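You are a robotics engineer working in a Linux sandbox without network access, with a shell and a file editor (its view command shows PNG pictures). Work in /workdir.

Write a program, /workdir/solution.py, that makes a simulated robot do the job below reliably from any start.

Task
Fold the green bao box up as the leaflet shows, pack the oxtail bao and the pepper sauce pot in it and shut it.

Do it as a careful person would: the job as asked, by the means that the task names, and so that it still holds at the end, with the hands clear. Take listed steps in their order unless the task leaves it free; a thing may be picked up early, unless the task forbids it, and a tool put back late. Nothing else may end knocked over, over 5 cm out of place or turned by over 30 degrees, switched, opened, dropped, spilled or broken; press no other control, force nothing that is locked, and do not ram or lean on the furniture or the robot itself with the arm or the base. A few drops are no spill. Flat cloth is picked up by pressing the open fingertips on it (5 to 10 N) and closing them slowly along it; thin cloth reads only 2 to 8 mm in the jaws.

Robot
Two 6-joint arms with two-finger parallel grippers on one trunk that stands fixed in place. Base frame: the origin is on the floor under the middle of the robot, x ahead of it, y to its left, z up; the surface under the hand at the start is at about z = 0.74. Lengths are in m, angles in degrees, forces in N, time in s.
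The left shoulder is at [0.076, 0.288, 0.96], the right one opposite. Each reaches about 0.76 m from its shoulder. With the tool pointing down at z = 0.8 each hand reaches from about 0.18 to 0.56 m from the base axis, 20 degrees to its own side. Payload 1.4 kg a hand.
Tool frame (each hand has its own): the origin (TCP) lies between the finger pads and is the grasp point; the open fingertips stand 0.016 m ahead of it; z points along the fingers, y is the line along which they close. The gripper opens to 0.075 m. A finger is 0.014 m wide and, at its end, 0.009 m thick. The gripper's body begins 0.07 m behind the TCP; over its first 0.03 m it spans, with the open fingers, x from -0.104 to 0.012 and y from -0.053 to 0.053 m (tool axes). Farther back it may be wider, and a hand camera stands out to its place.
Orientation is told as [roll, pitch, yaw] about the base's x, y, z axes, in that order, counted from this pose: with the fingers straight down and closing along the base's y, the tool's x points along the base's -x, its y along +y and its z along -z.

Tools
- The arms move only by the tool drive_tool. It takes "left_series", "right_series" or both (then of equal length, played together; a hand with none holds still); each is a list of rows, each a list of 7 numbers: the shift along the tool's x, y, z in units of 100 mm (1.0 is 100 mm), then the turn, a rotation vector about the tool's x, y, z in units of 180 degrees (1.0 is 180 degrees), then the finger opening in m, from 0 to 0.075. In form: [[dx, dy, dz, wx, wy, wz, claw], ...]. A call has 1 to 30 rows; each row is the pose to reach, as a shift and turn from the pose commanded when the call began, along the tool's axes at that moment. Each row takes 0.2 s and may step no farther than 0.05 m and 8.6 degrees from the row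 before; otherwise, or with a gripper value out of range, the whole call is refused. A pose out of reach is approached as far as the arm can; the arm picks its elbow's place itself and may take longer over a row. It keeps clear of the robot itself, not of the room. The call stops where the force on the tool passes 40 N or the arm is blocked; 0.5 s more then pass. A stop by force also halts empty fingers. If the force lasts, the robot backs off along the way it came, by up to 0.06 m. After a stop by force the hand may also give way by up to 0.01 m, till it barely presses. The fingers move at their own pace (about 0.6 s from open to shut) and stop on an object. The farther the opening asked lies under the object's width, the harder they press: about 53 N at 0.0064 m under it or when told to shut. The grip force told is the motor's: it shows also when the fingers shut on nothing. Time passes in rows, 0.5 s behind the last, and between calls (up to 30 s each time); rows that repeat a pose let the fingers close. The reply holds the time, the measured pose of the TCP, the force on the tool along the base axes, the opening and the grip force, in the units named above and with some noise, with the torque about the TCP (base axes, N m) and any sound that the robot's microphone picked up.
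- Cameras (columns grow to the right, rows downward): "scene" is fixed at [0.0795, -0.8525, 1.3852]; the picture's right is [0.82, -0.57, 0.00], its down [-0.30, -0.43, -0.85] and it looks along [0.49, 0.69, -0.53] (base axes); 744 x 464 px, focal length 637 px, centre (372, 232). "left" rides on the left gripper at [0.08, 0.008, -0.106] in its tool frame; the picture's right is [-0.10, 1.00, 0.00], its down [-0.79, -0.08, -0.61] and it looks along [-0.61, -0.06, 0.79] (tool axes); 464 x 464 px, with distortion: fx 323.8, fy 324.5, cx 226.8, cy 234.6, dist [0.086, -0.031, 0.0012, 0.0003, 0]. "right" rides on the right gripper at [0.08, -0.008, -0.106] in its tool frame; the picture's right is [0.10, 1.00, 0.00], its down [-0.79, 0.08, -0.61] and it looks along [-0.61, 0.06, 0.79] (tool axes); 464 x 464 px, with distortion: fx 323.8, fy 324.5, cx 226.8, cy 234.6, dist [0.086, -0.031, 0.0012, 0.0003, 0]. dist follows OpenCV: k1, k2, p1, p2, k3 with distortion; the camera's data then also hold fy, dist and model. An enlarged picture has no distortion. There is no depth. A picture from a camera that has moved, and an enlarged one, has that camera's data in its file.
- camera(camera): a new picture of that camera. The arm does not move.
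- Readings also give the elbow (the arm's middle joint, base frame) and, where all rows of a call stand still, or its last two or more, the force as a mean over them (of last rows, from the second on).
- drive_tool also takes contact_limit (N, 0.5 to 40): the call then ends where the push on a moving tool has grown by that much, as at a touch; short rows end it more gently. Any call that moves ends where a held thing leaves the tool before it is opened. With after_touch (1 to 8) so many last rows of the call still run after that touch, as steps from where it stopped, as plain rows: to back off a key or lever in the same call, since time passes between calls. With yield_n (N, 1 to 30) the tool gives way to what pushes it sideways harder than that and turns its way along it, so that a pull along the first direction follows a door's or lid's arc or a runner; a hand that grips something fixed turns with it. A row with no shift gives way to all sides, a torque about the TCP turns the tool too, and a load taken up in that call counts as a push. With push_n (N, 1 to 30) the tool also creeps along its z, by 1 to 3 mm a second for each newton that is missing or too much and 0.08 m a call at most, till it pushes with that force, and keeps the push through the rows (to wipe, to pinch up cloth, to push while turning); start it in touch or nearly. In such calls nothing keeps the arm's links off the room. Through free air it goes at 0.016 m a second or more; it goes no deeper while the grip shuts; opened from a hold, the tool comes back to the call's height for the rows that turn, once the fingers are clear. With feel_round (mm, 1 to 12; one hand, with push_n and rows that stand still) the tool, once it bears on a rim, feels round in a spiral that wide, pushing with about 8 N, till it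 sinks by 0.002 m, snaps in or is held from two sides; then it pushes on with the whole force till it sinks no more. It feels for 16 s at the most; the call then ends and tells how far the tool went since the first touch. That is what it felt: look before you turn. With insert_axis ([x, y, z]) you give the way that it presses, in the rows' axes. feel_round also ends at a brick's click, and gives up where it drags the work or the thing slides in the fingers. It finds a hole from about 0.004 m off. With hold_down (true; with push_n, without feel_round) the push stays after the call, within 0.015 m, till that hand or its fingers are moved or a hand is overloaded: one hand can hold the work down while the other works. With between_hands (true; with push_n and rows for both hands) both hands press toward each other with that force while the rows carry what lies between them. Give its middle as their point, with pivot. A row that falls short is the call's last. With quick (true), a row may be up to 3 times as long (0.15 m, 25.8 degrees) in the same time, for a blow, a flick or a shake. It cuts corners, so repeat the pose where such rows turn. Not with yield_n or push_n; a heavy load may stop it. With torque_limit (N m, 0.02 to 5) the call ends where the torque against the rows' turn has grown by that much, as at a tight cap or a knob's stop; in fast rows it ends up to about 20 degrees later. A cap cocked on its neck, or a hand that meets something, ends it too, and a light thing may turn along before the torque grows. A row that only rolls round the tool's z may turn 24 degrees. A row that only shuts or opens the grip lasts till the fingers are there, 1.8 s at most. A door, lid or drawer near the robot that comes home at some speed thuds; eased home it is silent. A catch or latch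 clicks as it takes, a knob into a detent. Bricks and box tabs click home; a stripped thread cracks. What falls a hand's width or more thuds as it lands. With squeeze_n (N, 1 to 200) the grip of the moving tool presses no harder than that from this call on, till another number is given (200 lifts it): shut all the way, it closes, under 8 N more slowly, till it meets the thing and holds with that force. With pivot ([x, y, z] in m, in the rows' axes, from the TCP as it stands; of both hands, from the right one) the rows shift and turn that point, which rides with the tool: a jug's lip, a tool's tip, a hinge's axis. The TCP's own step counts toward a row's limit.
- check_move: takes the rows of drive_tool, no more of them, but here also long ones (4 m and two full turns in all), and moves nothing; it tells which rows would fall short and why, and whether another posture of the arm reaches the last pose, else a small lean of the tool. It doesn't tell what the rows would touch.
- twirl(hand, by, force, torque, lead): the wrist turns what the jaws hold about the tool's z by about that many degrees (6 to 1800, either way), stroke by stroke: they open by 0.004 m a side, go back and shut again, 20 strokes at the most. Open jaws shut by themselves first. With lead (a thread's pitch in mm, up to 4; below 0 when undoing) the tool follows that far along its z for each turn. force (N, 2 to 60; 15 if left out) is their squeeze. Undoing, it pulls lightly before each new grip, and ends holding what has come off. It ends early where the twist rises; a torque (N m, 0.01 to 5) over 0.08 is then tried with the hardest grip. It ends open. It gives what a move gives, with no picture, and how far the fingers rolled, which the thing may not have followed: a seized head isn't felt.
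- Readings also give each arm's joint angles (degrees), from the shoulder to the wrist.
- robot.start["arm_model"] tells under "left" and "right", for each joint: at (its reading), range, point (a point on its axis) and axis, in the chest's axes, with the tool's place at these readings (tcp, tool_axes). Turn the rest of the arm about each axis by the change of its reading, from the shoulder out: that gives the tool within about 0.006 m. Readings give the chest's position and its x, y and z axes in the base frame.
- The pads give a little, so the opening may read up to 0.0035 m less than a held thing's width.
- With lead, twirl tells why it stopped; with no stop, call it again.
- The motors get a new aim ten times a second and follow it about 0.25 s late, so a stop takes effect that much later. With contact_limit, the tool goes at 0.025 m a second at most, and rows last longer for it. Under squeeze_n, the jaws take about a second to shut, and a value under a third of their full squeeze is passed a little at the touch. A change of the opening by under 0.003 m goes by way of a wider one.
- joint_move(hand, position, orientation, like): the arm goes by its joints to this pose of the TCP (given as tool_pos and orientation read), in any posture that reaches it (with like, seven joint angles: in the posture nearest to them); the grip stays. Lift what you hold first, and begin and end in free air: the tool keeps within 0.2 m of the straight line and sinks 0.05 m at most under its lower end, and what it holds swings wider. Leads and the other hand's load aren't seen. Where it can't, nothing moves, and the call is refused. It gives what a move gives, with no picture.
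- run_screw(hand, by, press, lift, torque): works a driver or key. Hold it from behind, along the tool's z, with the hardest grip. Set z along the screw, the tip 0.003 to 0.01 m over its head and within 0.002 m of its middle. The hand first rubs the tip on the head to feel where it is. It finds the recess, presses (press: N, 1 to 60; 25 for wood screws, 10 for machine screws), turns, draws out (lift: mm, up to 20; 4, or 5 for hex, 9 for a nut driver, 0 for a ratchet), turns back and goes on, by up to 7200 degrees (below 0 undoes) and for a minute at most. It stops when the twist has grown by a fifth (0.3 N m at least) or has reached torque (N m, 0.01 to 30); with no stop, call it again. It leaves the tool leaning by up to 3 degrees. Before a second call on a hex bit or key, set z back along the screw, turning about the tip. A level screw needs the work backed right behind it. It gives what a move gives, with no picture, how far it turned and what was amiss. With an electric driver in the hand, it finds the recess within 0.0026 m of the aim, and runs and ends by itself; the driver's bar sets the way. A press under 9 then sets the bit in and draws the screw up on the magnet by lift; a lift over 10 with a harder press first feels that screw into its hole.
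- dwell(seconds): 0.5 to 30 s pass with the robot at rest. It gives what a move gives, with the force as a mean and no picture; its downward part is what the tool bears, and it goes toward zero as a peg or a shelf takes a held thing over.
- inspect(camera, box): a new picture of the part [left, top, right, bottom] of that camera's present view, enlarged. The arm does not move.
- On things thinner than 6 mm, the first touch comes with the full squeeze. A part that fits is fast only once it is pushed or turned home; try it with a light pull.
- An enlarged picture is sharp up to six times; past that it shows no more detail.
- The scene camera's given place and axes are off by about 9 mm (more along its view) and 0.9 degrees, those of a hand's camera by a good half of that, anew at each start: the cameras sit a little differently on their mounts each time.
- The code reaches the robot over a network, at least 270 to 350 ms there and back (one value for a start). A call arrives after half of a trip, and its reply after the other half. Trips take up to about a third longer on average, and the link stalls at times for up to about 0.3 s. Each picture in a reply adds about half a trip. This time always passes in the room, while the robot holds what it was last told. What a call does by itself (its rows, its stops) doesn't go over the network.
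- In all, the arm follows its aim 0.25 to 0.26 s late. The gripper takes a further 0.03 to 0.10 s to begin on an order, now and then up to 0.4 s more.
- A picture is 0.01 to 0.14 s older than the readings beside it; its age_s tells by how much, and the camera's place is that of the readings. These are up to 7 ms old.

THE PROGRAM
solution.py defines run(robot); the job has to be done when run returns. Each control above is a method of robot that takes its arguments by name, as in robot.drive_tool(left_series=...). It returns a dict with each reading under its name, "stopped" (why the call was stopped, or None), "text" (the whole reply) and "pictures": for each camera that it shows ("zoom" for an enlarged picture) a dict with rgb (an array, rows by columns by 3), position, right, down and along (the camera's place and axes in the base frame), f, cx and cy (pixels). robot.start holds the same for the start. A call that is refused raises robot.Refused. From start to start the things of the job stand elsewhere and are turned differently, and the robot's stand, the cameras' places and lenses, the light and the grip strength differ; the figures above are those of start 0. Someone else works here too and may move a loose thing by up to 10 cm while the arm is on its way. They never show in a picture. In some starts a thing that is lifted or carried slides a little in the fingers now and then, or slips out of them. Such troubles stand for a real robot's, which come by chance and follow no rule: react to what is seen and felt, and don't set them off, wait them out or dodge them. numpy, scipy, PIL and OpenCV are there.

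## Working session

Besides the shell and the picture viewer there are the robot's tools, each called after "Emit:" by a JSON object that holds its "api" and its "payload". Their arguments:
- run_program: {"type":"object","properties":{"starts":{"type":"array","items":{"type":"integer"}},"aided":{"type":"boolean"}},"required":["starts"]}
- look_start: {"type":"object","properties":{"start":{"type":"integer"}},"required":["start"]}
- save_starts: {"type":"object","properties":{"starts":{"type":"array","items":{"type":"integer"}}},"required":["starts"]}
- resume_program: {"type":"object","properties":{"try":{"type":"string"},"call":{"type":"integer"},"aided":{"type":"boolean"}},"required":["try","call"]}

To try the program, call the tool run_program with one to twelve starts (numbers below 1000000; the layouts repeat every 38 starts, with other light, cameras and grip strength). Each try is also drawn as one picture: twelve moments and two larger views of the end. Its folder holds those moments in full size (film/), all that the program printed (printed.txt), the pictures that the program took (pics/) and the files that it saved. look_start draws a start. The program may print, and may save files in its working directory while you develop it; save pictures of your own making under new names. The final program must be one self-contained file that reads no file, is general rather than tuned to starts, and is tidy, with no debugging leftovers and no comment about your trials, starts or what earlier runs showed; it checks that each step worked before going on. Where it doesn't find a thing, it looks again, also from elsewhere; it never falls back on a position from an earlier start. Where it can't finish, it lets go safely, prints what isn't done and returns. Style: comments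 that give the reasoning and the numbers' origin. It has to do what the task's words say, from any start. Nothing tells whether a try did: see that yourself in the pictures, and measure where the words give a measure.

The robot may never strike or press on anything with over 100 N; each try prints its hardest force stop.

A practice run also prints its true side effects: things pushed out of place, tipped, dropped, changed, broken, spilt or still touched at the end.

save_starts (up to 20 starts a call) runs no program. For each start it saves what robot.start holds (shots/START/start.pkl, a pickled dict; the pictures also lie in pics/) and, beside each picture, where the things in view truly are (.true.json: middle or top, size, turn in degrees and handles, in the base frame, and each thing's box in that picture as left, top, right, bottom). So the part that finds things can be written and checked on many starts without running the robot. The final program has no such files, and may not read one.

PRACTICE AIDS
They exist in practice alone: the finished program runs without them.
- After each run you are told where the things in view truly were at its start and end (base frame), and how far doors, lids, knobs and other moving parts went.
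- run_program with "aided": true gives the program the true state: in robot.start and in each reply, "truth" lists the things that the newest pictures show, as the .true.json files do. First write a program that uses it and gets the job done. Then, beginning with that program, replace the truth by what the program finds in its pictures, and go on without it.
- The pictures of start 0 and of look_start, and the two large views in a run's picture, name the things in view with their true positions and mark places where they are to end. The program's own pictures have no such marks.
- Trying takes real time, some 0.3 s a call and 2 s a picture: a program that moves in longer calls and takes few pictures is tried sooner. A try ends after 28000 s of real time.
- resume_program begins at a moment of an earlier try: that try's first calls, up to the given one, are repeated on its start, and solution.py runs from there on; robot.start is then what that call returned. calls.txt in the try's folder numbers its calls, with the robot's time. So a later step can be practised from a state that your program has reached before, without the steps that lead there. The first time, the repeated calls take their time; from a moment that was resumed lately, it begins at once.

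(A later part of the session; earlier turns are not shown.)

Emit:
{"api": "run_program", "payload": {"starts": [78,84,39,42,44,47,51,55], "aided": true}}

```text
start 78: the program ran to its end; ended at 1101 s after 491 calls; force stops 0; side effects: none; picture: runs/084_start78/film.png
truly, at the start (base frame, m): green bao box middle [0.45, 0.201, 0.741], turned -93.0 degrees; oxtail bao middle [0.306, 0.426, 0.761], turned -159.0 degrees; green bao box inside top [0.454, 0.201, 0.742], turned -93.0 degrees; pepper sauce pot middle [0.203, -0.131, 0.756], turned -67.0 degrees; green bao box right front ear middle [0.356, 0.093, 0.741], turned to -0.0 degrees (shut 90.0, open 0.0); green bao box right inner wall middle [0.439, 0.006, 0.741], turned to 0.0 degrees (shut 90.0, open 0.0); green bao box right wall top middle [0.441, 0.041, 0.741], turned to 0.0 degrees (shut 90.0, open 0.0); green bao box right outer wall middle [0.443, 0.077, 0.741], turned to -0.0 degrees (shut 90.0, open 0.0); green bao box front wall middle [0.361, 0.206, 0.741], turned to 0.0 degrees (shut 90.0, open 0.0); green bao box right back ear middle [0.532, 0.083, 0.741], turned to 0.0 degrees (shut 90.0, open 0.0); green bao box left front ear middle [0.369, 0.319, 0.741], turned to -0.0 degrees (shut 90.0, open 0.0); green bao box back wall middle [0.54, 0.196, 0.741], turned to -0.0 degrees (shut 90.0, open 0.0); green bao box left inner wall middle [0.461, 0.396, 0.741], turned to 0.0 degrees (shut 90.0, open 0.0); green bao box left outer wall middle [0.457, 0.325, 0.741], turned to -0.0 degrees (shut 90.0, open 0.0); green bao box right lid wing middle [0.623, 0.083, 0.741], turned to 0.0 degrees (shut 90.0, open 0.0); green bao box left wall top middle [0.459, 0.361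, 0.741], turned to 0.0 degrees (shut 90.0, open 0.0)
truly, at the end (base frame, m): green bao box middle [0.419, -0.002, 0.741], turned -91.0 degrees; green bao box right wall top middle [0.417, -0.091, 0.808], turned to 87.9 degrees (shut 90.0, open 0.0); green bao box left wall top middle [0.421, 0.087, 0.808], turned to 84.8 degrees (shut 90.0, open 0.0); green bao box right outer wall middle [0.417, -0.093, 0.775], turned to 89.6 degrees (shut 90.0, open 0.0); green bao box right lid wing middle [0.42, -0.085, 0.781], turned to 89.2 degrees (shut 90.0, open 0.0); green bao box left outer wall middle [0.421, 0.089, 0.775], turned to 89.6 degrees (shut 90.0, open 0.0); green bao box left front ear middle [0.39, 0.087, 0.773], turned to 89.5 degrees (shut 90.0, open 0.0); green bao box right inner wall middle [0.417, -0.088, 0.775], turned to 91.5 degrees (shut 90.0, open 0.0); green bao box left lid wing middle [0.423, 0.081, 0.781], turned to 89.4 degrees (shut 90.0, open 0.0); green bao box left inner wall middle [0.421, 0.084, 0.775], turned to 94.6 degrees (shut 90.0, open 0.0); green bao box lid middle [0.421, -0.002, 0.806], turned to 93.5 degrees (shut 90.0, open 0.0); green bao box front wall middle [0.363, -0.001, 0.774], turned to 90.1 degrees (shut 90.0, open 0.0); green bao box tuck flap middle [0.366, -0.001, 0.773], turned to 86.0 degrees (shut 90.0, open 0.0); green bao box back wall middle [0.475, -0.003, 0.775], turned to 88.7 degrees (shut 90.0, open 0.0); leaflet middle [0.711, -0.267, 0.873], turned -93.0 degrees
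truly, parts that move: green bao box right front ear turns from 90 (shut) to 0 (open) degrees: -0 at the start, -8.2 to 163.9 on the way, 89.5 at the end; green bao box right inner wall turns from 90 (shut) to 0 (open) degrees: 0 at the start, -0.1 to 107.9 on the way, 91.5 at the end; green bao box right wall top turns from 90 (shut) to 0 (open) degrees: 0 at the start, -0.7 to 97.4 on the way, 87.9 at the end; green bao box right outer wall turns from 90 (shut) to 0 (open) degrees: -0 at the start, -2.3 to 90.1 on the way, 89.6 at the end; green bao box front wall turns from 90 (shut) to 0 (open) degrees: 0 at the start, 0 to 144.9 on the way, 90.1 at the end; green bao box right back ear turns from 90 (shut) to 0 (open) degrees: 0 at the start, -14.2 to 164.2 on the way, 89.5 at the end; green bao box left front ear turns from 90 (shut) to 0 (open) degrees: -0 at the start, -8.2 to 165.2 on the way, 89.5 at the end; green bao box back wall turns from 90 (shut) to 0 (open) degrees: -0 at the start, -0 to 147.5 on the way, 88.7 at the end

start 84: the program ran to its end; ended at 1176 s after 520 calls; force stops 0; side effects: none; picture: runs/084_start84/film.png
truly, at the start (base frame, m): green bao box middle [0.428, -0.002, 0.741], turned -148.0 degrees; oxtail bao middle [0.485, 0.289, 0.761], turned -54.0 degrees; green bao box inside top [0.431, -0.006, 0.742], turned -148.0 degrees; pepper sauce pot middle [0.416, -0.32, 0.756], turned -165.0 degrees; green bao box right wall top middle [0.293, -0.089, 0.741], turned to 0.0 degrees (shut 90.0, open 0.0); green bao box right inner wall middle [0.263, -0.108, 0.741], turned to -0.0 degrees (shut 90.0, open 0.0); green bao box right outer wall middle [0.323, -0.069, 0.741], turned to -0.0 degrees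 (shut 90.0, open 0.0); green bao box right back ear middle [0.38, -0.137, 0.741], turned to 0.0 degrees (shut 90.0, open 0.0); green bao box right front ear middle [0.286, 0.011, 0.741], turned to -0.0 degrees (shut 90.0, open 0.0); green bao box right lid wing middle [0.434, -0.211, 0.741], turned to 0.0 degrees (shut 90.0, open 0.0); green bao box back wall middle [0.477, -0.078, 0.741], turned to -0.0 degrees (shut 90.0, open 0.0); green bao box front wall middle [0.381, 0.073, 0.741], turned to 0.0 degrees (shut 90.0, open 0.0); green bao box lid middle [0.524, -0.153, 0.741], turned to -0.0 degrees (shut 90.0, open 0.0); green bao box tuck flap middle [0.57, -0.224, 0.741], turned to -0.0 degrees (shut 90.0, open 0.0); green bao box left back ear middle [0.571, -0.016, 0.741], turned to 0.0 degrees (shut 90.0, open 0.0); green bao box left outer wall middle [0.533, 0.064, 0.741], turned to -0.0 degrees (shut 90.0, open 0.0)
truly, at the end (base frame, m): green bao box middle [0.426, 0.009, 0.741], turned -88.0 degrees; green bao box right wall top middle [0.428, -0.08, 0.808], turned to 87.9 degrees (shut 90.0, open 0.0); green bao box left wall top middle [0.423, 0.098, 0.808], turned to 84.4 degrees (shut 90.0, open 0.0); green bao box right outer wall middle [0.428, -0.082, 0.775], turned to 89.6 degrees (shut 90.0, open 0.0); green bao box left outer wall middle [0.423, 0.1, 0.775], turned to 89.6 degrees (shut 90.0, open 0.0); green bao box left front ear middle [0.392, 0.097, 0.773], turned to 89.5 degrees (shut 90.0, open 0.0); green bao box right lid wing middle [0.43, -0.073, 0.781], turned to 90.2 degrees (shut 90.0, open 0.0); green bao box left lid wing middle [0.425, 0.092, 0.781], turned to 89.3 degrees (shut 90.0, open 0.0); green bao box right inner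 wall middle [0.428, -0.077, 0.775], turned to 91.4 degrees (shut 90.0, open 0.0); green bao box left inner wall middle [0.423, 0.095, 0.776], turned to 94.9 degrees (shut 90.0, open 0.0); green bao box lid middle [0.427, 0.009, 0.806], turned to 92.3 degrees (shut 90.0, open 0.0); green bao box front wall middle [0.369, 0.007, 0.774], turned to 89.0 degrees (shut 90.0, open 0.0); green bao box tuck flap middle [0.372, 0.007, 0.773], turned to 87.3 degrees (shut 90.0, open 0.0); green bao box back wall middle [0.482, 0.01, 0.775], turned to 89.9 degrees (shut 90.0, open 0.0)
truly, parts that move: green bao box right wall top turns from 90 (shut) to 0 (open) degrees: 0 at the start, -0.7 to 96.9 on the way, 87.9 at the end; green bao box right inner wall turns from 90 (shut) to 0 (open) degrees: -0 at the start, -0 to 107 on the way, 91.4 at the end; green bao box right outer wall turns from 90 (shut) to 0 (open) degrees: -0 at the start, -2.4 to 90 on the way, 89.6 at the end; green bao box right back ear turns from 90 (shut) to 0 (open) degrees: 0 at the start, -14.2 to 164.1 on the way, 89.5 at the end; green bao box right front ear turns from 90 (shut) to 0 (open) degrees: -0 at the start, -7.6 to 164 on the way, 89.5 at the end; green bao box right lid wing turns from 90 (shut) to 0 (open) degrees: 0 at the start, -0.8 to 166.3 on the way, 90.2 at the end; green bao box back wall turns from 90 (shut) to 0 (open) degrees: -0 at the start, -0 to 147.5 on the way, 89.9 at the end; green bao box front wall turns from 90 (shut) to 0 (open) degrees: 0 at the start, -0.1 to 144.6 on the way, 89 at the end

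start 39: the program ran to its end; ended at 1114 s after 492 calls; force stops 0; side effects: none; picture: runs/084_start39/film.png
truly, at the start (base frame, m): green bao box middle [0.349, 0.08, 0.741], turned -90.0 degrees; oxtail bao middle [0.521, 0.307, 0.761], turned -117.0 degrees; green bao box inside top [0.353, 0.079, 0.742], turned -90.0 degrees; pepper sauce pot middle [0.292, -0.232, 0.756], turned 165.0 degrees; green bao box right inner wall middle [0.347, -0.116, 0.741], turned to 0.0 degrees (shut 90.0, open 0.0); green bao box right wall top middle [0.348, -0.081, 0.741], turned to 0.0 degrees (shut 90.0, open 0.0); green bao box right outer wall middle [0.348, -0.045, 0.741], turned to -0.0 degrees (shut 90.0, open 0.0); green bao box right front ear middle [0.26, -0.033, 0.741], turned to -0.0 degrees (shut 90.0, open 0.0); green bao box right back ear middle [0.436, -0.034, 0.741], turned to 0.0 degrees (shut 90.0, open 0.0); green bao box front wall middle [0.26, 0.08, 0.741], turned to 0.0 degrees (shut 90.0, open 0.0); green bao box back wall middle [0.438, 0.079, 0.741], turned to -0.0 degrees (shut 90.0, open 0.0); green bao box right lid wing middle [0.527, -0.03, 0.741], turned to 0.0 degrees (shut 90.0, open 0.0); green bao box lid middle [0.527, 0.078, 0.741], turned to -0.0 degrees (shut 90.0, open 0.0); green bao box left front ear middle [0.262, 0.193, 0.741], turned to -0.0 degrees (shut 90.0, open 0.0); green bao box left outer wall middle [0.35, 0.204, 0.741], turned to -0.0 degrees (shut 90.0, open 0.0); green bao box left inner wall middle [0.35, 0.275, 0.741], turned to 0.0 degrees (shut 90.0, open 0.0)
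truly, at the end (base frame, m): green bao box middle [0.401, 0.005, 0.741], turned -88.0 degrees; green bao box left wall top middle [0.398, 0.093, 0.808], turned to 85.4 degrees (shut 90.0, open 0.0); green bao box right wall top middle [0.405, -0.084, 0.808], turned to 88.3 degrees (shut 90.0, open 0.0); green bao box left outer wall middle [0.398, 0.096, 0.775], turned to 89.6 degrees (shut 90.0, open 0.0); green bao box right outer wall middle [0.405, -0.086, 0.775], turned to 89.6 degrees (shut 90.0, open 0.0); green bao box left lid wing middle [0.399, 0.088, 0.781], turned to 89.2 degrees (shut 90.0, open 0.0); green bao box left front ear middle [0.367, 0.092, 0.773], turned to 89.5 degrees (shut 90.0, open 0.0); green bao box right lid wing middle [0.406, -0.078, 0.781], turned to 89.2 degrees (shut 90.0, open 0.0); green bao box left inner wall middle [0.398, 0.091, 0.775], turned to 93.9 degrees (shut 90.0, open 0.0); green bao box right inner wall middle [0.405, -0.081, 0.775], turned to 91.1 degrees (shut 90.0, open 0.0); green bao box lid middle [0.402, 0.005, 0.806], turned to 92.1 degrees (shut 90.0, open 0.0); green bao box front wall middle [0.345, 0.003, 0.774], turned to 90.3 degrees (shut 90.0, open 0.0); green bao box tuck flap middle [0.348, 0.003, 0.773], turned to 87.4 degrees (shut 90.0, open 0.0); green bao box back wall middle [0.457, 0.007, 0.775], turned to 90.0 degrees (shut 90.0, open 0.0); leaflet middle [0.704, -0.275, 0.873], turned -100.0 degrees
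truly, parts that move: green bao box right inner wall turns from 90 (shut) to 0 (open) degrees: 0 at the start, 0 to 108 on the way, 91.1 at the end; green bao box right wall top turns from 90 (shut) to 0 (open) degrees: 0 at the start, -0.8 to 98.2 on the way, 88.3 at the end; green bao box right outer wall turns from 90 (shut) to 0 (open) degrees: -0 at the start, -2.5 to 89.8 on the way, 89.6 at the end; green bao box right front ear turns from 90 (shut) to 0 (open) degrees: -0 at the start, -7.4 to 164.6 on the way, 89.5 at the end; green bao box right back ear turns from 90 (shut) to 0 (open) degrees: 0 at the start, -14.5 to 161.8 on the way, 89.5 at the end; green bao box front wall turns from 90 (shut) to 0 (open) degrees: 0 at the start, 0 to 144.5 on the way, 90.3 at the end; green bao box back wall turns from 90 (shut) to 0 (open) degrees: -0 at the start, -0 to 147.6 on the way, 90 at the end; green bao box right lid wing turns from 90 (shut) to 0 (open) degrees: 0 at the start, -1.1 to 164.8 on the way, 89.2 at the end

start 42: the program ran to its end; ended at 1149 s after 487 calls; force stops 0; side effects: none; picture: runs/084_start42/film.png
truly, at the start (base frame, m): green bao box middle [0.426, -0.018, 0.741], turned -96.0 degrees; oxtail bao middle [0.406, 0.343, 0.761], turned -74.0 degrees; green bao box inside top [0.43, -0.019, 0.742], turned -96.0 degrees; pepper sauce pot middle [0.55, -0.415, 0.756], turned -19.0 degrees; green bao box right wall top middle [0.408, -0.177, 0.741], turned to 0.0 degrees (shut 90.0, open 0.0); green bao box right front ear middle [0.326, -0.121, 0.741], turned to -0.0 degrees (shut 90.0, open 0.0); green bao box right outer wall middle [0.412, -0.142, 0.741], turned to -0.0 degrees (shut 90.0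, open 0.0); green bao box right inner wall middle [0.404, -0.212, 0.741], turned to 0.0 degrees (shut 90.0, open 0.0); green bao box right back ear middle [0.5, -0.14, 0.741], turned to 0.0 degrees (shut 90.0, open 0.0); green bao box front wall middle [0.337, -0.008, 0.741], turned to 0.0 degrees (shut 90.0, open 0.0); green bao box back wall middle [0.515, -0.028, 0.741], turned to -0.0 degrees (shut 90.0, open 0.0); green bao box right lid wing middle [0.591, -0.145, 0.741], turned to 0.0 degrees (shut 90.0, open 0.0); green bao box left front ear middle [0.351, 0.104, 0.741], turned to -0.0 degrees (shut 90.0, open 0.0); green bao box lid middle [0.603, -0.038, 0.741], turned to -0.0 degrees (shut 90.0, open 0.0); green bao box left outer wall middle [0.44, 0.106, 0.741], turned to -0.0 degrees (shut 90.0, open 0.0); green bao box left back ear middle [0.526, 0.085, 0.741], turned to 0.0 degrees (shut 90.0, open 0.0)
truly, at the end (base frame, m): green bao box middle [0.421, -0.003, 0.741], turned -88.0 degrees; oxtail bao middle [0.423, 0.032, 0.763], turned -77.0 degrees; green bao box inside top [0.425, -0.003, 0.742], turned -88.0 degrees; pepper sauce pot middle [0.425, -0.054, 0.758], turned -27.0 degrees; green bao box left lid wing middle [0.481, 0.106, 0.863], turned to -2.7 degrees (shut 90.0, open 0.0); green bao box right lid wing middle [0.486, -0.109, 0.863], turned to -0.6 degrees (shut 90.0, open 0.0); green bao box left wall top middle [0.418, 0.085, 0.808], turned to 85.2 degrees (shut 90.0, open 0.0); green bao box right wall top middle [0.424, -0.092, 0.808], turned to 88.6 degrees (shut 90.0, open 0.0); green bao box left outer wall middle [0.418, 0.088, 0.775], turned to 89.6 degrees (shut 90.0, open 0.0); green bao box right outer wall middle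 [0.424, -0.094, 0.775], turned to 89.6 degrees (shut 90.0, open 0.0); green bao box left inner wall middle [0.418, 0.082, 0.775], turned to 94.2 degrees (shut 90.0, open 0.0); green bao box left front ear middle [0.387, 0.084, 0.773], turned to 89.5 degrees (shut 90.0, open 0.0); green bao box right front ear middle [0.393, -0.093, 0.773], turned to 89.5 degrees (shut 90.0, open 0.0); green bao box right inner wall middle [0.423, -0.09, 0.775], turned to 91.4 degrees (shut 90.0, open 0.0); green bao box left back ear middle [0.45, 0.086, 0.774], turned to 89.5 degrees (shut 90.0, open 0.0); green bao box right back ear middle [0.456, -0.091, 0.774], turned to 89.5 degrees (shut 90.0, open 0.0)
truly, parts that move: green bao box right wall top turns from 90 (shut) to 0 (open) degrees: 0 at the start, -0.7 to 88.7 on the way, 88.6 at the end; green bao box right front ear turns from 90 (shut) to 0 (open) degrees: -0 at the start, -8.3 to 163 on the way, 89.5 at the end; green bao box right outer wall turns from 90 (shut) to 0 (open) degrees: -0 at the start, -1.9 to 90 on the way, 89.6 at the end; green bao box right inner wall turns from 90 (shut) to 0 (open) degrees: 0 at the start, 0 to 107.1 on the way, 91.4 at the end; green bao box right back ear turns from 90 (shut) to 0 (open) degrees: 0 at the start, -14.5 to 163.3 on the way, 89.5 at the end; green bao box front wall turns from 90 (shut) to 0 (open) degrees: 0 at the start, 0 to 145 on the way, 90.4 at the end; green bao box back wall turns from 90 (shut) to 0 (open) degrees: -0 at the start, -0 to 147.6 on the way, 87.8 at the end; green bao box right lid wing turns from 90 (shut) to 0 (open) degrees: 0 at the start, -0.8 to 0.3 on the way, -0.6 at the end

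start 44: the program ran to its end; ended at 1123 s after 501 calls; force stops 0; side effects: none; picture: runs/084_start44/film.png
truly, at the start (base frame, m): green bao box middle [0.362, 0.111, 0.741], turned -110.0 degrees; oxtail bao middle [0.299, 0.465, 0.761], turned 6.0 degrees; green bao box inside top [0.366, 0.11, 0.742], turned -110.0 degrees; pepper sauce pot middle [0.505, -0.122, 0.756], turned 105.0 degrees; green bao box left front ear middle [0.318, 0.247, 0.741], turned to -0.0 degrees (shut 90.0, open 0.0); green bao box left outer wall middle [0.404, 0.228, 0.741], turned to -0.0 degrees (shut 90.0, open 0.0); green bao box left wall top middle [0.416, 0.262, 0.741], turned to 0.0 degrees (shut 90.0, open 0.0); green bao box front wall middle [0.278, 0.141, 0.741], turned to 0.0 degrees (shut 90.0, open 0.0); green bao box left inner wall middle [0.428, 0.295, 0.741], turned to 0.0 degrees (shut 90.0, open 0.0); green bao box left back ear middle [0.483, 0.188, 0.741], turned to 0.0 degrees (shut 90.0, open 0.0); green bao box back wall middle [0.446, 0.081, 0.741], turned to -0.0 degrees (shut 90.0, open 0.0); green bao box right front ear middle [0.241, 0.034, 0.741], turned to -0.0 degrees (shut 90.0, open 0.0); green bao box right outer wall middle [0.32, -0.006, 0.741], turned to -0.0 degrees (shut 90.0, open 0.0); green bao box left lid wing middle [0.566, 0.152, 0.741], turned to 0.0 degrees (shut 90.0, open 0.0); green bao box right wall top middle [0.307, -0.04, 0.741], turned to 0.0 degrees (shut 90.0, open 0.0); green bao box right back ear middle [0.406, -0.025, 0.741], turned to 0.0 degrees (shut 90.0, open 0.0)
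truly, at the end (base frame, m): green bao box right wall top middle [0.41, -0.102, 0.808], turned to 86.7 degrees (shut 90.0, open 0.0); green bao box left wall top middle [0.417, 0.075, 0.808], turned to 85.3 degrees (shut 90.0, open 0.0); green bao box right outer wall middle [0.41, -0.104, 0.775], turned to 89.6 degrees (shut 90.0, open 0.0); green bao box right lid wing middle [0.412, -0.096, 0.781], turned to 89.5 degrees (shut 90.0, open 0.0); green bao box left outer wall middle [0.417, 0.077, 0.775], turned to 89.6 degrees (shut 90.0, open 0.0); green bao box right inner wall middle [0.41, -0.099, 0.775], turned to 92.7 degrees (shut 90.0, open 0.0); green bao box left lid wing middle [0.419, 0.069, 0.781], turned to 89.3 degrees (shut 90.0, open 0.0); green bao box left inner wall middle [0.417, 0.072, 0.775], turned to 94.1 degrees (shut 90.0, open 0.0); green bao box lid middle [0.415, -0.014, 0.806], turned to 92.6 degrees (shut 90.0, open 0.0); green bao box front wall middle [0.358, -0.011, 0.774], turned to 90.6 degrees (shut 90.0, open 0.0); green bao box tuck flap middle [0.36, -0.011, 0.773], turned to 87.0 degrees (shut 90.0, open 0.0); green bao box back wall middle [0.47, -0.016, 0.775], turned to 89.6 degrees (shut 90.0, open 0.0); leaflet middle [0.728, -0.267, 0.873], turned -100.0 degrees
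truly, parts that move: green bao box left front ear turns from 90 (shut) to 0 (open) degrees: -0 at the start, -7.2 to 165.6 on the way, 89.5 at the end; green bao box left outer wall turns from 90 (shut) to 0 (open) degrees: -0 at the start, -0.7 to 90.4 on the way, 89.6 at the end; green bao box left wall top turns from 90 (shut) to 0 (open) degrees: 0 at the start, -0.6 to 87.6 on the way, 85.3 at the end; green bao box front wall turns from 90 (shut) to 0 (open) degrees: 0 at the start, 0 to 144.4 on the way, 90.6 at the end; green bao box left inner wall turns from 90 (shut) to 0 (open) degrees: 0 at the start, 0 to 136.8 on the way, 94.1 at the end; green bao box left back ear turns from 90 (shut) to 0 (open) degrees: 0 at the start, -16.8 to 165 on the way, 89.5 at the end; green bao box back wall turns from 90 (shut) to 0 (open) degrees: -0 at the start, -0 to 148.3 on the way, 89.6 at the end; green bao box right front ear turns from 90 (shut) to 0 (open) degrees: -0 at the start, -7.2 to 167.4 on the way, 89.5 at the end

start 47: the program ran to its end; ended at 1108 s after 489 calls; force stops 0; side effects: none; picture: runs/084_start47/film.png
truly, at the start (base frame, m): green bao box middle [0.392, 0.109, 0.741], turned -102.0 degrees; oxtail bao middle [0.52, 0.366, 0.761], turned -9.0 degrees; green bao box inside top [0.396, 0.108, 0.742], turned -102.0 degrees; pepper sauce pot middle [0.51, -0.289, 0.756], turned -129.0 degrees; green bao box right inner wall middle [0.353, -0.082, 0.741], turned to 0.0 degrees (shut 90.0, open 0.0); green bao box right wall top middle [0.36, -0.048, 0.741], turned to 0.0 degrees (shut 90.0, open 0.0); green bao box right outer wall middle [0.367, -0.013, 0.741], turned to -0.0 degrees (shut 90.0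, open 0.0); green bao box right front ear middle [0.283, 0.016, 0.741], turned to -0.0 degrees (shut 90.0, open 0.0); green bao box right back ear middle [0.456, -0.019, 0.741], turned to 0.0 degrees (shut 90.0, open 0.0); green bao box front wall middle [0.305, 0.127, 0.741], turned to 0.0 degrees (shut 90.0, open 0.0); green bao box back wall middle [0.48, 0.091, 0.741], turned to -0.0 degrees (shut 90.0, open 0.0); green bao box right lid wing middle [0.546, -0.032, 0.741], turned to 0.0 degrees (shut 90.0, open 0.0); green bao box lid middle [0.566, 0.074, 0.741], turned to -0.0 degrees (shut 90.0, open 0.0); green bao box left inner wall middle [0.431, 0.301, 0.741], turned to 0.0 degrees (shut 90.0, open 0.0); green bao box left front ear middle [0.329, 0.238, 0.741], turned to -0.0 degrees (shut 90.0, open 0.0); green bao box left outer wall middle [0.417, 0.231, 0.741], turned to -0.0 degrees (shut 90.0, open 0.0)
truly, at the end (base frame, m): green bao box middle [0.417, -0.015, 0.741], turned -93.0 degrees; green bao box right wall top middle [0.413, -0.104, 0.808], turned to 87.7 degrees (shut 90.0, open 0.0); green bao box left wall top middle [0.421, 0.073, 0.808], turned to 85.6 degrees (shut 90.0, open 0.0); green bao box right outer wall middle [0.413, -0.106, 0.775], turned to 89.6 degrees (shut 90.0, open 0.0); green bao box left outer wall middle [0.421, 0.076, 0.775], turned to 89.6 degrees (shut 90.0, open 0.0); green bao box right lid wing middle [0.415, -0.098, 0.781], turned to 90.4 degrees (shut 90.0, open 0.0); green bao box left lid wing middle [0.423, 0.067, 0.781], turned to 89.7 degrees (shut 90.0, open 0.0); green bao box right inner wall middle [0.413, -0.101, 0.775], turned to 91.7 degrees (shut 90.0, open 0.0); green bao box left inner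 wall middle [0.421, 0.07, 0.775], turned to 93.7 degrees (shut 90.0, open 0.0); green bao box lid middle [0.419, -0.016, 0.806], turned to 93.0 degrees (shut 90.0, open 0.0); green bao box front wall middle [0.361, -0.013, 0.774], turned to 89.6 degrees (shut 90.0, open 0.0); green bao box tuck flap middle [0.364, -0.013, 0.773], turned to 86.5 degrees (shut 90.0, open 0.0); green bao box back wall middle [0.473, -0.018, 0.775], turned to 89.2 degrees (shut 90.0, open 0.0); leaflet middle [0.804, -0.249, 0.873], turned -93.0 degrees
truly, parts that move: green bao box right inner wall turns from 90 (shut) to 0 (open) degrees: 0 at the start, -0.2 to 107.1 on the way, 91.7 at the end; green bao box right wall top turns from 90 (shut) to 0 (open) degrees: 0 at the start, -0.7 to 96.7 on the way, 87.7 at the end; green bao box right outer wall turns from 90 (shut) to 0 (open) degrees: -0 at the start, -2.1 to 89.9 on the way, 89.6 at the end; green bao box right front ear turns from 90 (shut) to 0 (open) degrees: -0 at the start, -7.1 to 163.3 on the way, 89.5 at the end; green bao box right back ear turns from 90 (shut) to 0 (open) degrees: 0 at the start, -13.5 to 160.8 on the way, 89.5 at the end; green bao box front wall turns from 90 (shut) to 0 (open) degrees: 0 at the start, 0 to 144.3 on the way, 89.6 at the end; green bao box back wall turns from 90 (shut) to 0 (open) degrees: -0 at the start, -0 to 147.1 on the way, 89.2 at the end; green bao box right lid wing turns from 90 (shut) to 0 (open) degrees: 0 at the start, -0.8 to 165.6 on the way, 90.4 at the end

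start 51: the program ran to its end; ended at 1165 s after 509 calls; force stops 0; side effects: none; picture: runs/084_start51/film.png
truly, at the start (base frame, m): green bao box middle [0.428, -0.012, 0.741], turned -121.0 degrees; oxtail bao middle [0.597, 0.315, 0.761], turned 38.0 degrees; green bao box inside top [0.431, -0.014, 0.742], turned -121.0 degrees; pepper sauce pot middle [0.429, -0.342, 0.756], turned -51.0 degrees; green bao box right front ear middle [0.295, -0.065, 0.741], turned to -0.0 degrees (shut 90.0, open 0.0); green bao box right outer wall middle [0.365, -0.119, 0.741], turned to -0.0 degrees (shut 90.0, open 0.0); green bao box right wall top middle [0.346, -0.15, 0.741], turned to 0.0 degrees (shut 90.0, open 0.0); green bao box right inner wall middle [0.328, -0.181, 0.741], turned to 0.0 degrees (shut 90.0, open 0.0); green bao box right back ear middle [0.446, -0.154, 0.741], turned to 0.0 degrees (shut 90.0, open 0.0); green bao box front wall middle [0.351, 0.033, 0.741], turned to 0.0 degrees (shut 90.0, open 0.0); green bao box back wall middle [0.505, -0.058, 0.741], turned to -0.0 degrees (shut 90.0, open 0.0); green bao box right lid wing middle [0.527, -0.196, 0.741], turned to 0.0 degrees (shut 90.0, open 0.0); green bao box left front ear middle [0.41, 0.13, 0.741], turned to -0.0 degrees (shut 90.0, open 0.0); green bao box lid middle [0.581, -0.103, 0.741], turned to -0.0 degrees (shut 90.0, open 0.0); green bao box left outer wall middle [0.491, 0.095, 0.741], turned to -0.0 degrees (shut 90.0, open 0.0); green bao box left back ear middle [0.561, 0.041, 0.741], turned to 0.0 degrees (shut 90.0, open 0.0)
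truly, at the end (base frame, m): green bao box middle [0.407, -0.002, 0.741], turned -90.0 degrees; green bao box right wall top middle [0.407, -0.091, 0.808], turned to 89.0 degrees (shut 90.0, open 0.0); green bao box left wall top middle [0.408, 0.087, 0.808], turned to 85.0 degrees (shut 90.0, open 0.0); green bao box right outer wall middle [0.407, -0.093, 0.775], turned to 89.6 degrees (shut 90.0, open 0.0); green bao box right lid wing middle [0.409, -0.085, 0.781], turned to 89.2 degrees (shut 90.0, open 0.0); green bao box left outer wall middle [0.408, 0.089, 0.775], turned to 89.6 degrees (shut 90.0, open 0.0); green bao box right inner wall middle [0.407, -0.088, 0.775], turned to 90.3 degrees (shut 90.0, open 0.0); green bao box left inner wall middle [0.408, 0.084, 0.775], turned to 94.4 degrees (shut 90.0, open 0.0); green bao box lid middle [0.409, -0.002, 0.806], turned to 92.8 degrees (shut 90.0, open 0.0); green bao box front wall middle [0.351, -0.002, 0.774], turned to 90.1 degrees (shut 90.0, open 0.0); green bao box tuck flap middle [0.354, -0.002, 0.773], turned to 86.7 degrees (shut 90.0, open 0.0); green bao box back wall middle [0.464, -0.002, 0.775], turned to 89.3 degrees (shut 90.0, open 0.0); leaflet middle [0.776, -0.309, 0.873], turned -104.0 degrees
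truly, parts that move: green bao box right front ear turns from 90 (shut) to 0 (open) degrees: -0 at the start, -8.1 to 162.7 on the way, 89.5 at the end; green bao box right outer wall turns from 90 (shut) to 0 (open) degrees: -0 at the start, -2.5 to 90.3 on the way, 89.6 at the end; green bao box right wall top turns from 90 (shut) to 0 (open) degrees: 0 at the start, -0.8 to 100.5 on the way, 89 at the end; green bao box right inner wall turns from 90 (shut) to 0 (open) degrees: 0 at the start, -0.5 to 107.2 on the way, 90.3 at the end; green bao box right back ear turns from 90 (shut) to 0 (open) degrees: 0 at the start, -14.1 to 163.9 on the way, 89.5 at the end; green bao box front wall turns from 90 (shut) to 0 (open) degrees: 0 at the start, 0 to 145.4 on the way, 90.1 at the end; green bao box back wall turns from 90 (shut) to 0 (open) degrees: -0 at the start, -0 to 147.4 on the way, 89.3 at the end; green bao box right lid wing turns from 90 (shut) to 0 (open) degrees: 0 at the start, -2.5 to 164.7 on the way, 89.2 at the end

start 55: the program ran to its end; ended at 1169 s after 511 calls; force stops 0; side effects: none; picture: runs/084_start55/film.png
truly, at the start (base frame, m): green bao box middle [0.394, -0.063, 0.741], turned -122.0 degrees; oxtail bao middle [0.534, 0.358, 0.761], turned 162.0 degrees; green bao box inside top [0.398, -0.065, 0.742], turned -122.0 degrees; pepper sauce pot middle [0.417, -0.415, 0.756], turned 165.0 degrees; green bao box right outer wall middle [0.329, -0.169, 0.741], turned to -0.0 degrees (shut 90.0, open 0.0); green bao box right wall top middle [0.31, -0.199, 0.741], turned to 0.0 degrees (shut 90.0, open 0.0); green bao box right back ear middle [0.41, -0.205, 0.741], turned to 0.0 degrees (shut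 90.0, open 0.0); green bao box right inner wall middle [0.292, -0.229, 0.741], turned to 0.0 degrees (shut 90.0, open 0.0); green bao box right front ear middle [0.26, -0.113, 0.741], turned to -0.0 degrees (shut 90.0, open 0.0); green bao box back wall middle [0.47, -0.11, 0.741], turned to -0.0 degrees (shut 90.0, open 0.0); green bao box right lid wing middle [0.49, -0.248, 0.741], turned to 0.0 degrees (shut 90.0, open 0.0); green bao box front wall middle [0.318, -0.016, 0.741], turned to 0.0 degrees (shut 90.0, open 0.0); green bao box lid middle [0.546, -0.156, 0.741], turned to -0.0 degrees (shut 90.0, open 0.0); green bao box left back ear middle [0.528, -0.012, 0.741], turned to 0.0 degrees (shut 90.0, open 0.0); green bao box left outer wall middle [0.46, 0.043, 0.741], turned to -0.0 degrees (shut 90.0, open 0.0); green bao box left front ear middle [0.379, 0.08, 0.741], turned to -0.0 degrees (shut 90.0, open 0.0)
truly, at the end (base frame, m): green bao box middle [0.414, -0.001, 0.741], turned -91.0 degrees; green bao box left wall top middle [0.415, 0.088, 0.808], turned to 85.5 degrees (shut 90.0, open 0.0); green bao box right wall top middle [0.413, -0.09, 0.808], turned to 87.7 degrees (shut 90.0, open 0.0); green bao box left outer wall middle [0.415, 0.09, 0.775], turned to 89.6 degrees (shut 90.0, open 0.0); green bao box right outer wall middle [0.413, -0.092, 0.775], turned to 89.6 degrees (shut 90.0, open 0.0); green bao box left lid wing middle [0.417, 0.082, 0.781], turned to 90.2 degrees (shut 90.0, open 0.0); green bao box right lid wing middle [0.415, -0.084, 0.781], turned to 89.2 degrees (shut 90.0, open 0.0); green bao box left inner wall middle [0.415, 0.085, 0.775], turned to 93.9 degrees (shut 90.0, open 0.0); green bao box right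 inner wall middle [0.413, -0.087, 0.775], turned to 91.7 degrees (shut 90.0, open 0.0); green bao box right front ear middle [0.382, -0.089, 0.773], turned to 89.5 degrees (shut 90.0, open 0.0); green bao box lid middle [0.416, -0.001, 0.806], turned to 93.2 degrees (shut 90.0, open 0.0); green bao box front wall middle [0.358, 0.0, 0.774], turned to 90.2 degrees (shut 90.0, open 0.0); green bao box tuck flap middle [0.361, 0.0, 0.773], turned to 86.3 degrees (shut 90.0, open 0.0); green bao box back wall middle [0.47, -0.001, 0.775], turned to 89.0 degrees (shut 90.0, open 0.0); leaflet middle [0.832, -0.306, 0.873], turned -90.0 degrees
truly, parts that move: green bao box right outer wall turns from 90 (shut) to 0 (open) degrees: -0 at the start, -2.6 to 90.3 on the way, 89.6 at the end; green bao box right wall top turns from 90 (shut) to 0 (open) degrees: 0 at the start, -0.7 to 95.4 on the way, 87.7 at the end; green bao box right back ear turns from 90 (shut) to 0 (open) degrees: 0 at the start, -14.5 to 162.4 on the way, 89.5 at the end; green bao box right inner wall turns from 90 (shut) to 0 (open) degrees: 0 at the start, 0 to 106.7 on the way, 91.7 at the end; green bao box right front ear turns from 90 (shut) to 0 (open) degrees: -0 at the start, -6.7 to 164.2 on the way, 89.5 at the end; green bao box back wall turns from 90 (shut) to 0 (open) degrees: -0 at the start, -0 to 147.6 on the way, 89 at the end; green bao box right lid wing turns from 90 (shut) to 0 (open) degrees: 0 at the start, -0.7 to 165 on the way, 89.2 at the end; green bao box front wall turns from 90 (shut) to 0 (open) degrees: 0 at the start, 0 to 144.1 on the way, 90.2 at the end
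```

```bash
cd /workdir; for s in 78 84 39 44 47 51 55; do echo "## $s"; grep -v "STAGE\|calib\|find_blank\| see \|survey" runs/084_start$s/sum.txt | sed 's/ real=[0-9]*//; s/^#[0-9]* *//; s/ t=[0-9]*//; s/lock_side.*click, click.*/CC/' | cut -c1-90 | tr '\n' '|'; echo; done; grep -n "" runs/084_start42/sum.txt | tail -32 | cut -c1-170
```

```text
## 78
item bao (592,80,152.0) 0.288 true (303,423,-158.7)|drag |drag |raise_back |raise_back |overfold_back |drag |drag |overfold_front |overfold_front |fold_ears right|fold_ears left|fold_side left|CC|fold_side right|CC|slide |fold_lid_flaps left|fold_lid_flaps right|shut_lid |DONE cpu=175|
## 84
item bao (489,282,124.0) 0.496 true (484,282,-54.3)|drag |drag |drag |drag |drag |raise_back |raise_back |overfold_back |drag |overfold_front |overfold_front |fold_ears right|fold_ears left|fold_side left|CC|fold_side right|CC|slide |fold_lid_flaps left|fold_lid_flaps right|shut_lid |DONE cpu=194|
## 39
drag |raise_back |raise_back |overfold_back |drag |overfold_front |overfold_front |fold_ears right|fold_ears left|fold_side left|CC|fold_side right|CC|slide |slide |fold_lid_flaps left|fold_lid_flaps right|shut_lid |DONE cpu=176|
## 44
item bao (288,480,176.0) 0.574 true (282,469,7.8)|item bao (288,480,176.0) 0.548 true (282,469,7.8)|item bao (398,504,172.0) 0.538 true (392,495,7.8)|drag |drag |raise_back |raise_back |overfold_back |drag |overfold_front |overfold_front |fold_ears right|fold_ears left|fold_side left|CC|fold_side right|CC|item bao (391,506,168.0) 0.443 true (391,499,7.6)|slide |slide |fold_lid_flaps left|fold_lid_flaps right|shut_lid |DONE cpu=172|
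## 47
item bao (505,386,160.0) 0.52 true (500,384,-5.8)|item bao (403,498,152.0) 0.618 true (396,492,-19.8)|item sauce pot (513,-275,0.0) 0.929 true (526,-271,-125.8)|item sauce pot (513,-275,0.0) 0.901 true (526,-271,-125.8)|item sauce pot (366,-412,0.0) 0.916 true (386,-412,-124.8)|drag |drag |raise_back |raise_back |overfold_back |drag |overfold_front |overfold_front |fold_ears right|fold_ears left|fold_side left|CC|fold_side right|CC|slide |fold_lid_flaps left|fold_lid_flaps right|shut_lid |DONE cpu=168|
## 51
item bao (604,318,36.0) 0.525 true (600,313,38.0)|item sauce pot (430,-342,0.0) 0.528 true (432,-343,-51.0)|drag |drag |drag |raise_back |raise_back |overfold_back |drag |overfold_front |overfold_front |fold_ears right|fold_ears left|fold_side left|CC|fold_side right|CC|slide |slide |fold_lid_flaps left|fold_lid_flaps right|shut_lid |DONE cpu=173|
## 55
drag |drag |drag |drag |raise_back |raise_back |overfold_back |drag |overfold_front |overfold_front |fold_ears right|fold_ears left|fold_side left|CC|fold_side right|CC|slide |fold_lid_flaps left|fold_lid_flaps right|shut_lid |DONE cpu=173|
50:#319   see (410,8,2.2) back=88 tuck=57 lo=35 ro=-1 ri=4 rw=-6 q68 | err 2.1 0.1 TRUE ri:0 rw:0 7s
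51:#328     lock_side:1489 None {'heard': 'click, click'}
52:#336   see (413,9,2.1) tuck=42 lo=91 lt=87 li=93 rfe=88 ri=1 rw=-2 q76 | err 0.9 0.4 8s
53:#336 fold_side right t=809 real=1543
54:#342   see (413,6,2.1) rfe=91 rbe=90 q70 | err 1.9 0.5 TRUE rfe:87
55:#353   see (412,7,2.3)  q68 | err 2.1 0.7 TRUE ri:17
56:#364   see (413,7,2.5) rt=6 ri=22 q68 | err 2.1 0.6 TRUE lw:-3 ri:18
57:#373   see (415,3,3.0) ro=34 ri=26 rw=0 q61 | err 4.1 0.5 TRUE lw:-3 rbe:87 ri:20
58:#376   see (414,5,3.0) rbe=90 q63 | err 2.4 0.6 TRUE lw:-3 ri:20
59:#384     lock_side:1489 None {'heard': 'click, click'}
60:#392   see (417,5,3.3) ro=90 rt=87 ri=93 rw=-4 q72 | err 0.9 0.2
61:#392 STAGE pack the bao and the pot
62:#412   see (415,5,4.2) lt=84 q72 | err 1.0 0.3
63:#423   RETREAT Stopped('the item has slipped out')
64:#428   see (414,6,4.2)  q73 | err 1.2 0.2
65:#430   item sauce pot (410,65,0.0) 0.39 true (413,-370,-26.8)
66:#432   item sauce pot (418,-393,0.0) 0.935 true (413,-370,-26.8)
67:#452   see (412,5,2.6)  q71 | err 0.8 0.5
68:#452 slide  t=1067 real=2052
69:#463   see (409,-2,-0.6) front=90 tuck=40 q71 | err 0.8 0.4
70:#463 STAGE fold the lid's wings and tuck
71:#463 fold_lid_flaps left t=1090 real=2101
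72:#466   RETREAT Stopped('the fingers missed the card')
73:#471   see (411,-0,0.7)  q72 | err 0.9 0.5
74:#471 fold_lid_flaps left t=1110 real=2131
75:#474   RETREAT Stopped('the fingers missed the card')
76:#479   see (413,1,2.2)  q72 | err 0.7 0.4
77:#479 fold_lid_flaps left t=1128 real=2158
78:#482   RETREAT Stopped('the fingers missed the card')
79:#487   see (413,1,2.3)  q71 | err 0.8 0.2
80:#487 FAILED Failure("the lid's left wing is not in") t=1147 real=2186
81:#487   RETREAT Failure("the lid's left wing is not in")
```

```bash
cd /workdir; cat new/l_lid.py
```

```text
# ---------------------------------------------------------------- the lid

def on_tuck(rig, arm, lid, tuck, slant, grip=None, deep=0.030, y=0.060):
    """The aim that has the tuck between the fingers, from the side and slanted toward its crease."""
    frame = panel_frames({"back": rig.folds["back"], "lid": lid, "tuck": tuck})["tuck"]
    along = -np.array([np.sin(np.radians(slant)), arm.sign * np.cos(np.radians(slant)), 0])
    across = -arm.sign * UP
    R = np.array([np.cross(across, along), across, along]).T
    return Aim(rig.box @ frame @ pose(R, (0.2324 + deep, arm.sign * y, 0)), grip)


def fold_wing(rig, arm):
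    """As a front ear: one finger sweeps the wing in, and closing the hand takes it on toward the lid."""
    name = arm.side + " wing"

    def aim(angle):
        point = (0.179, arm.sign * (0.0825 + np.interp(angle, (40, 90), (0.044, 0.036))))
        width = np.interp(angle, (30, 75, 110, 145, 163, 172), (0.0, 0.058, 0.054, 0.029, 0.012, 0.005))
        return press(rig, arm, {**rig.folds, name: angle}, name, point, (90, -72, 0), 0.5,
                     width=width, finger=-arm.sign)

    rig.settle({arm: [moved(rig, arm, aim(-22), -0.02, 0.07, 0.02), moved(rig, arm, aim(-22), 0, 0.05, 0)]},
               squeeze_n=FULL)
    rig.move({arm: aim(-22)})
    for first, last in ((-22, 100), (100, 165)):
        rig.move({arm: [aim(angle) for angle in steps(first, last, 12)]}, hold=4)
    rig.move({arm: [aim(angle) for angle in steps(165, 70, 15)] + [moved(rig, arm, aim(70), 0, 0.05, 0)]})
    rig.folds[name] = 90


WING_IN = 85       # a wing that stands out farther lands on the side wall
TUCK_BENT = 33


def fold_lid_flaps(rig, arm):
    """The other hand pinches the tuck and bends it, and so holds the lid while this one folds its wing."""
    holder, lid, tuck = rig.other(arm), rig.folds["lid"], rig.folds["tuck"]
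    slant = 3 if tuck < TUCK_BENT else 15
    rig.settle({holder: [on_tuck(rig, holder, lid, tuck, slant + 30, 0.04, 0.06, 0.15),
                         on_tuck(rig, holder, lid, tuck, slant + 20, 0.04, 0.05, 0.105)]}, squeeze_n=FULL)
    rig.move({holder: on_tuck(rig, holder, lid, tuck, slant)}, step=0.015, hold=1)
    rig.move({holder: on_tuck(rig, holder, lid, tuck, slant, 0.0)}, hold=5, squeeze_n=35)
    check_pinch(holder)
    if tuck < TUCK_BENT:       # to about half of the right angle; shutting the lid does the rest
        keys = [(0, 25), (0, 50), (-1, 70), (-2, 85), (-3, 98), (-3, 98), (-1, 70), (0, 46)]
        rig.move({holder: [on_tuck(rig, holder, lid + more, angle, slant) for more, angle in keys if angle > tuck]},
                 step=0.012, hold=1)
        tuck = rig.folds["tuck"] = 44
    leave = [on_tuck(rig, holder, lid, tuck, slant + more, 0.045, *spot) for more, *spot in (
        [0], [0], [0], [15, 0.045, 0.105], [25, 0.05, 0.15])]
    see(rig)
    for _ in range(2):
        if rig.folds[arm.side + " wing"] < WING_IN:
            fold_wing(rig, arm)
            home(rig, arm)
            see(rig)
    rig.move({holder: leave}, squeeze_n=FULL)


# Lid, tuck, and the front finger's distance from the tuck's crease. The tuck is squeezed well past the
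# right angle, so that its edge comes down inside the front wall.
ROOF_KEYS = [(0, 60, 0.032), (0, 80, 0.032), (4, 100, 0.032), (18, 118, 0.032), (38, 125, 0.032),
             (54, 125, 0.032), (66, 119, 0.030), (73, 110, 0.024)]
ROOF_Y = 0.058      # leaves 3 cm between the grippers' bodies


def on_lid(rig, arm, lid, lean, width=0.07, force=0):
    """The aim that has the rear finger on the lid; wide open, the other one passes in front of the box."""
    return press(rig, arm, {"back": rig.folds["back"], "lid": lid}, "lid", (0.203, arm.sign * ROOF_Y),
                 (90, -42, 0, lean), width=width, finger=arm.sign, push=-force * UP)


def push_lid_home(rig):
    rig.move({arm: [on_lid(rig, arm, 85, 2, force=1), on_lid(rig, arm, 96, -5, force=3)] for arm in rig.arms},
             step=0.008, hold=2)
    rig.folds.update(lid=93, tuck=86)
    rig.move({arm: [on_lid(rig, arm, 92, -5), moved(rig, arm, on_lid(rig, arm, 88, 0), 0, 0, 0.06)]
              for arm in rig.arms})


def shut_lid(rig):
    """Take lid and tuck like a roof between the fingers, lower them together, and press the lid home.

    The box slides under 1 N. So the fingertips follow the card's own arcs, and two hands keep it square.
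    """
    back, first_lid, first_tuck = (rig.folds[name] for name in ("back", "lid", "tuck"))
    if first_lid > 64 and first_tuck > 88:       # the tuck is inside the front wall already
        aims = {arm: on_lid(rig, arm, first_lid - 6, 5) for arm in rig.arms}
        rig.settle({arm: [moved(rig, arm, aim, 0, 0.1, 0.05), moved(rig, arm, aim, 0, 0, 0.04), aim]
                    for arm, aim in aims.items()}, squeeze_n=FULL)
        return push_lid_home(rig)

    def roof(arm, lid, tuck, deep=0.032):
        frames = panel_frames({"back": back, "lid": lid, "tuck": tuck})
        R = hand_axes(arm, 90, -42, 0, np.clip(lid + tuck / 2 - 90, 8, 30))       # along the roof's bisector
        across = R[:, 1] * np.sign(R[0, 1])
        clear = CARD / 2 + THICK * max(-across @ frames["tuck"][:3, 2], 0)       # for the finger's outer corner
        front = apply(frames["tuck"], [0.2324 + deep, arm.sign * ROOF_Y, -clear])
        inward = frames["lid"][:3, 2]
        width = (apply(frames["lid"], [0.2, 0, -CARD / 2]) - front) @ inward / min(across @ inward, -0.05)
        width = np.clip(width + np.interp(lid + tuck, (60, 104, 136), (0.02, 0.01, 0)), 0.02, OPEN)
        return Aim(rig.box @ pose(R, front + across * width / 2 - R @ [HALF, 0, TIP]), width,
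                   -np.interp(lid, (0, 40), (0, 0.4)) * UP)

    def both(path, **options):
        rig.move({arm: path(arm) for arm in rig.arms}, **options)

    above = {arm: roof(arm, first_lid - 3, first_tuck - 10) for arm in rig.arms}
    rig.settle({arm: [moved(rig, arm, aim, -0.01, 0.12, 0.05), moved(rig, arm, aim, 0, 0, 0.04)]
                for arm, aim in above.items()}, squeeze_n=FULL)
    both(lambda arm: [above[arm], roof(arm, first_lid, first_tuck + 5)], step=0.01)
    for lid, tuck, deep in ROOF_KEYS:
        if tuck > first_tuck + 5 or lid > first_lid + 10:
            both(lambda arm: roof(arm, max(lid, first_lid), tuck, deep), step=0.01, hold=2)
    both(lambda arm: [on_lid(rig, arm, 75, 15, 0.04, 0.5), on_lid(rig, arm, 75, 5, 0.055, 0.5)], step=0.01, hold=1)
    both(lambda arm: on_lid(rig, arm, 76, 5, force=0.5), hold=2)
    push_lid_home(rig)
```

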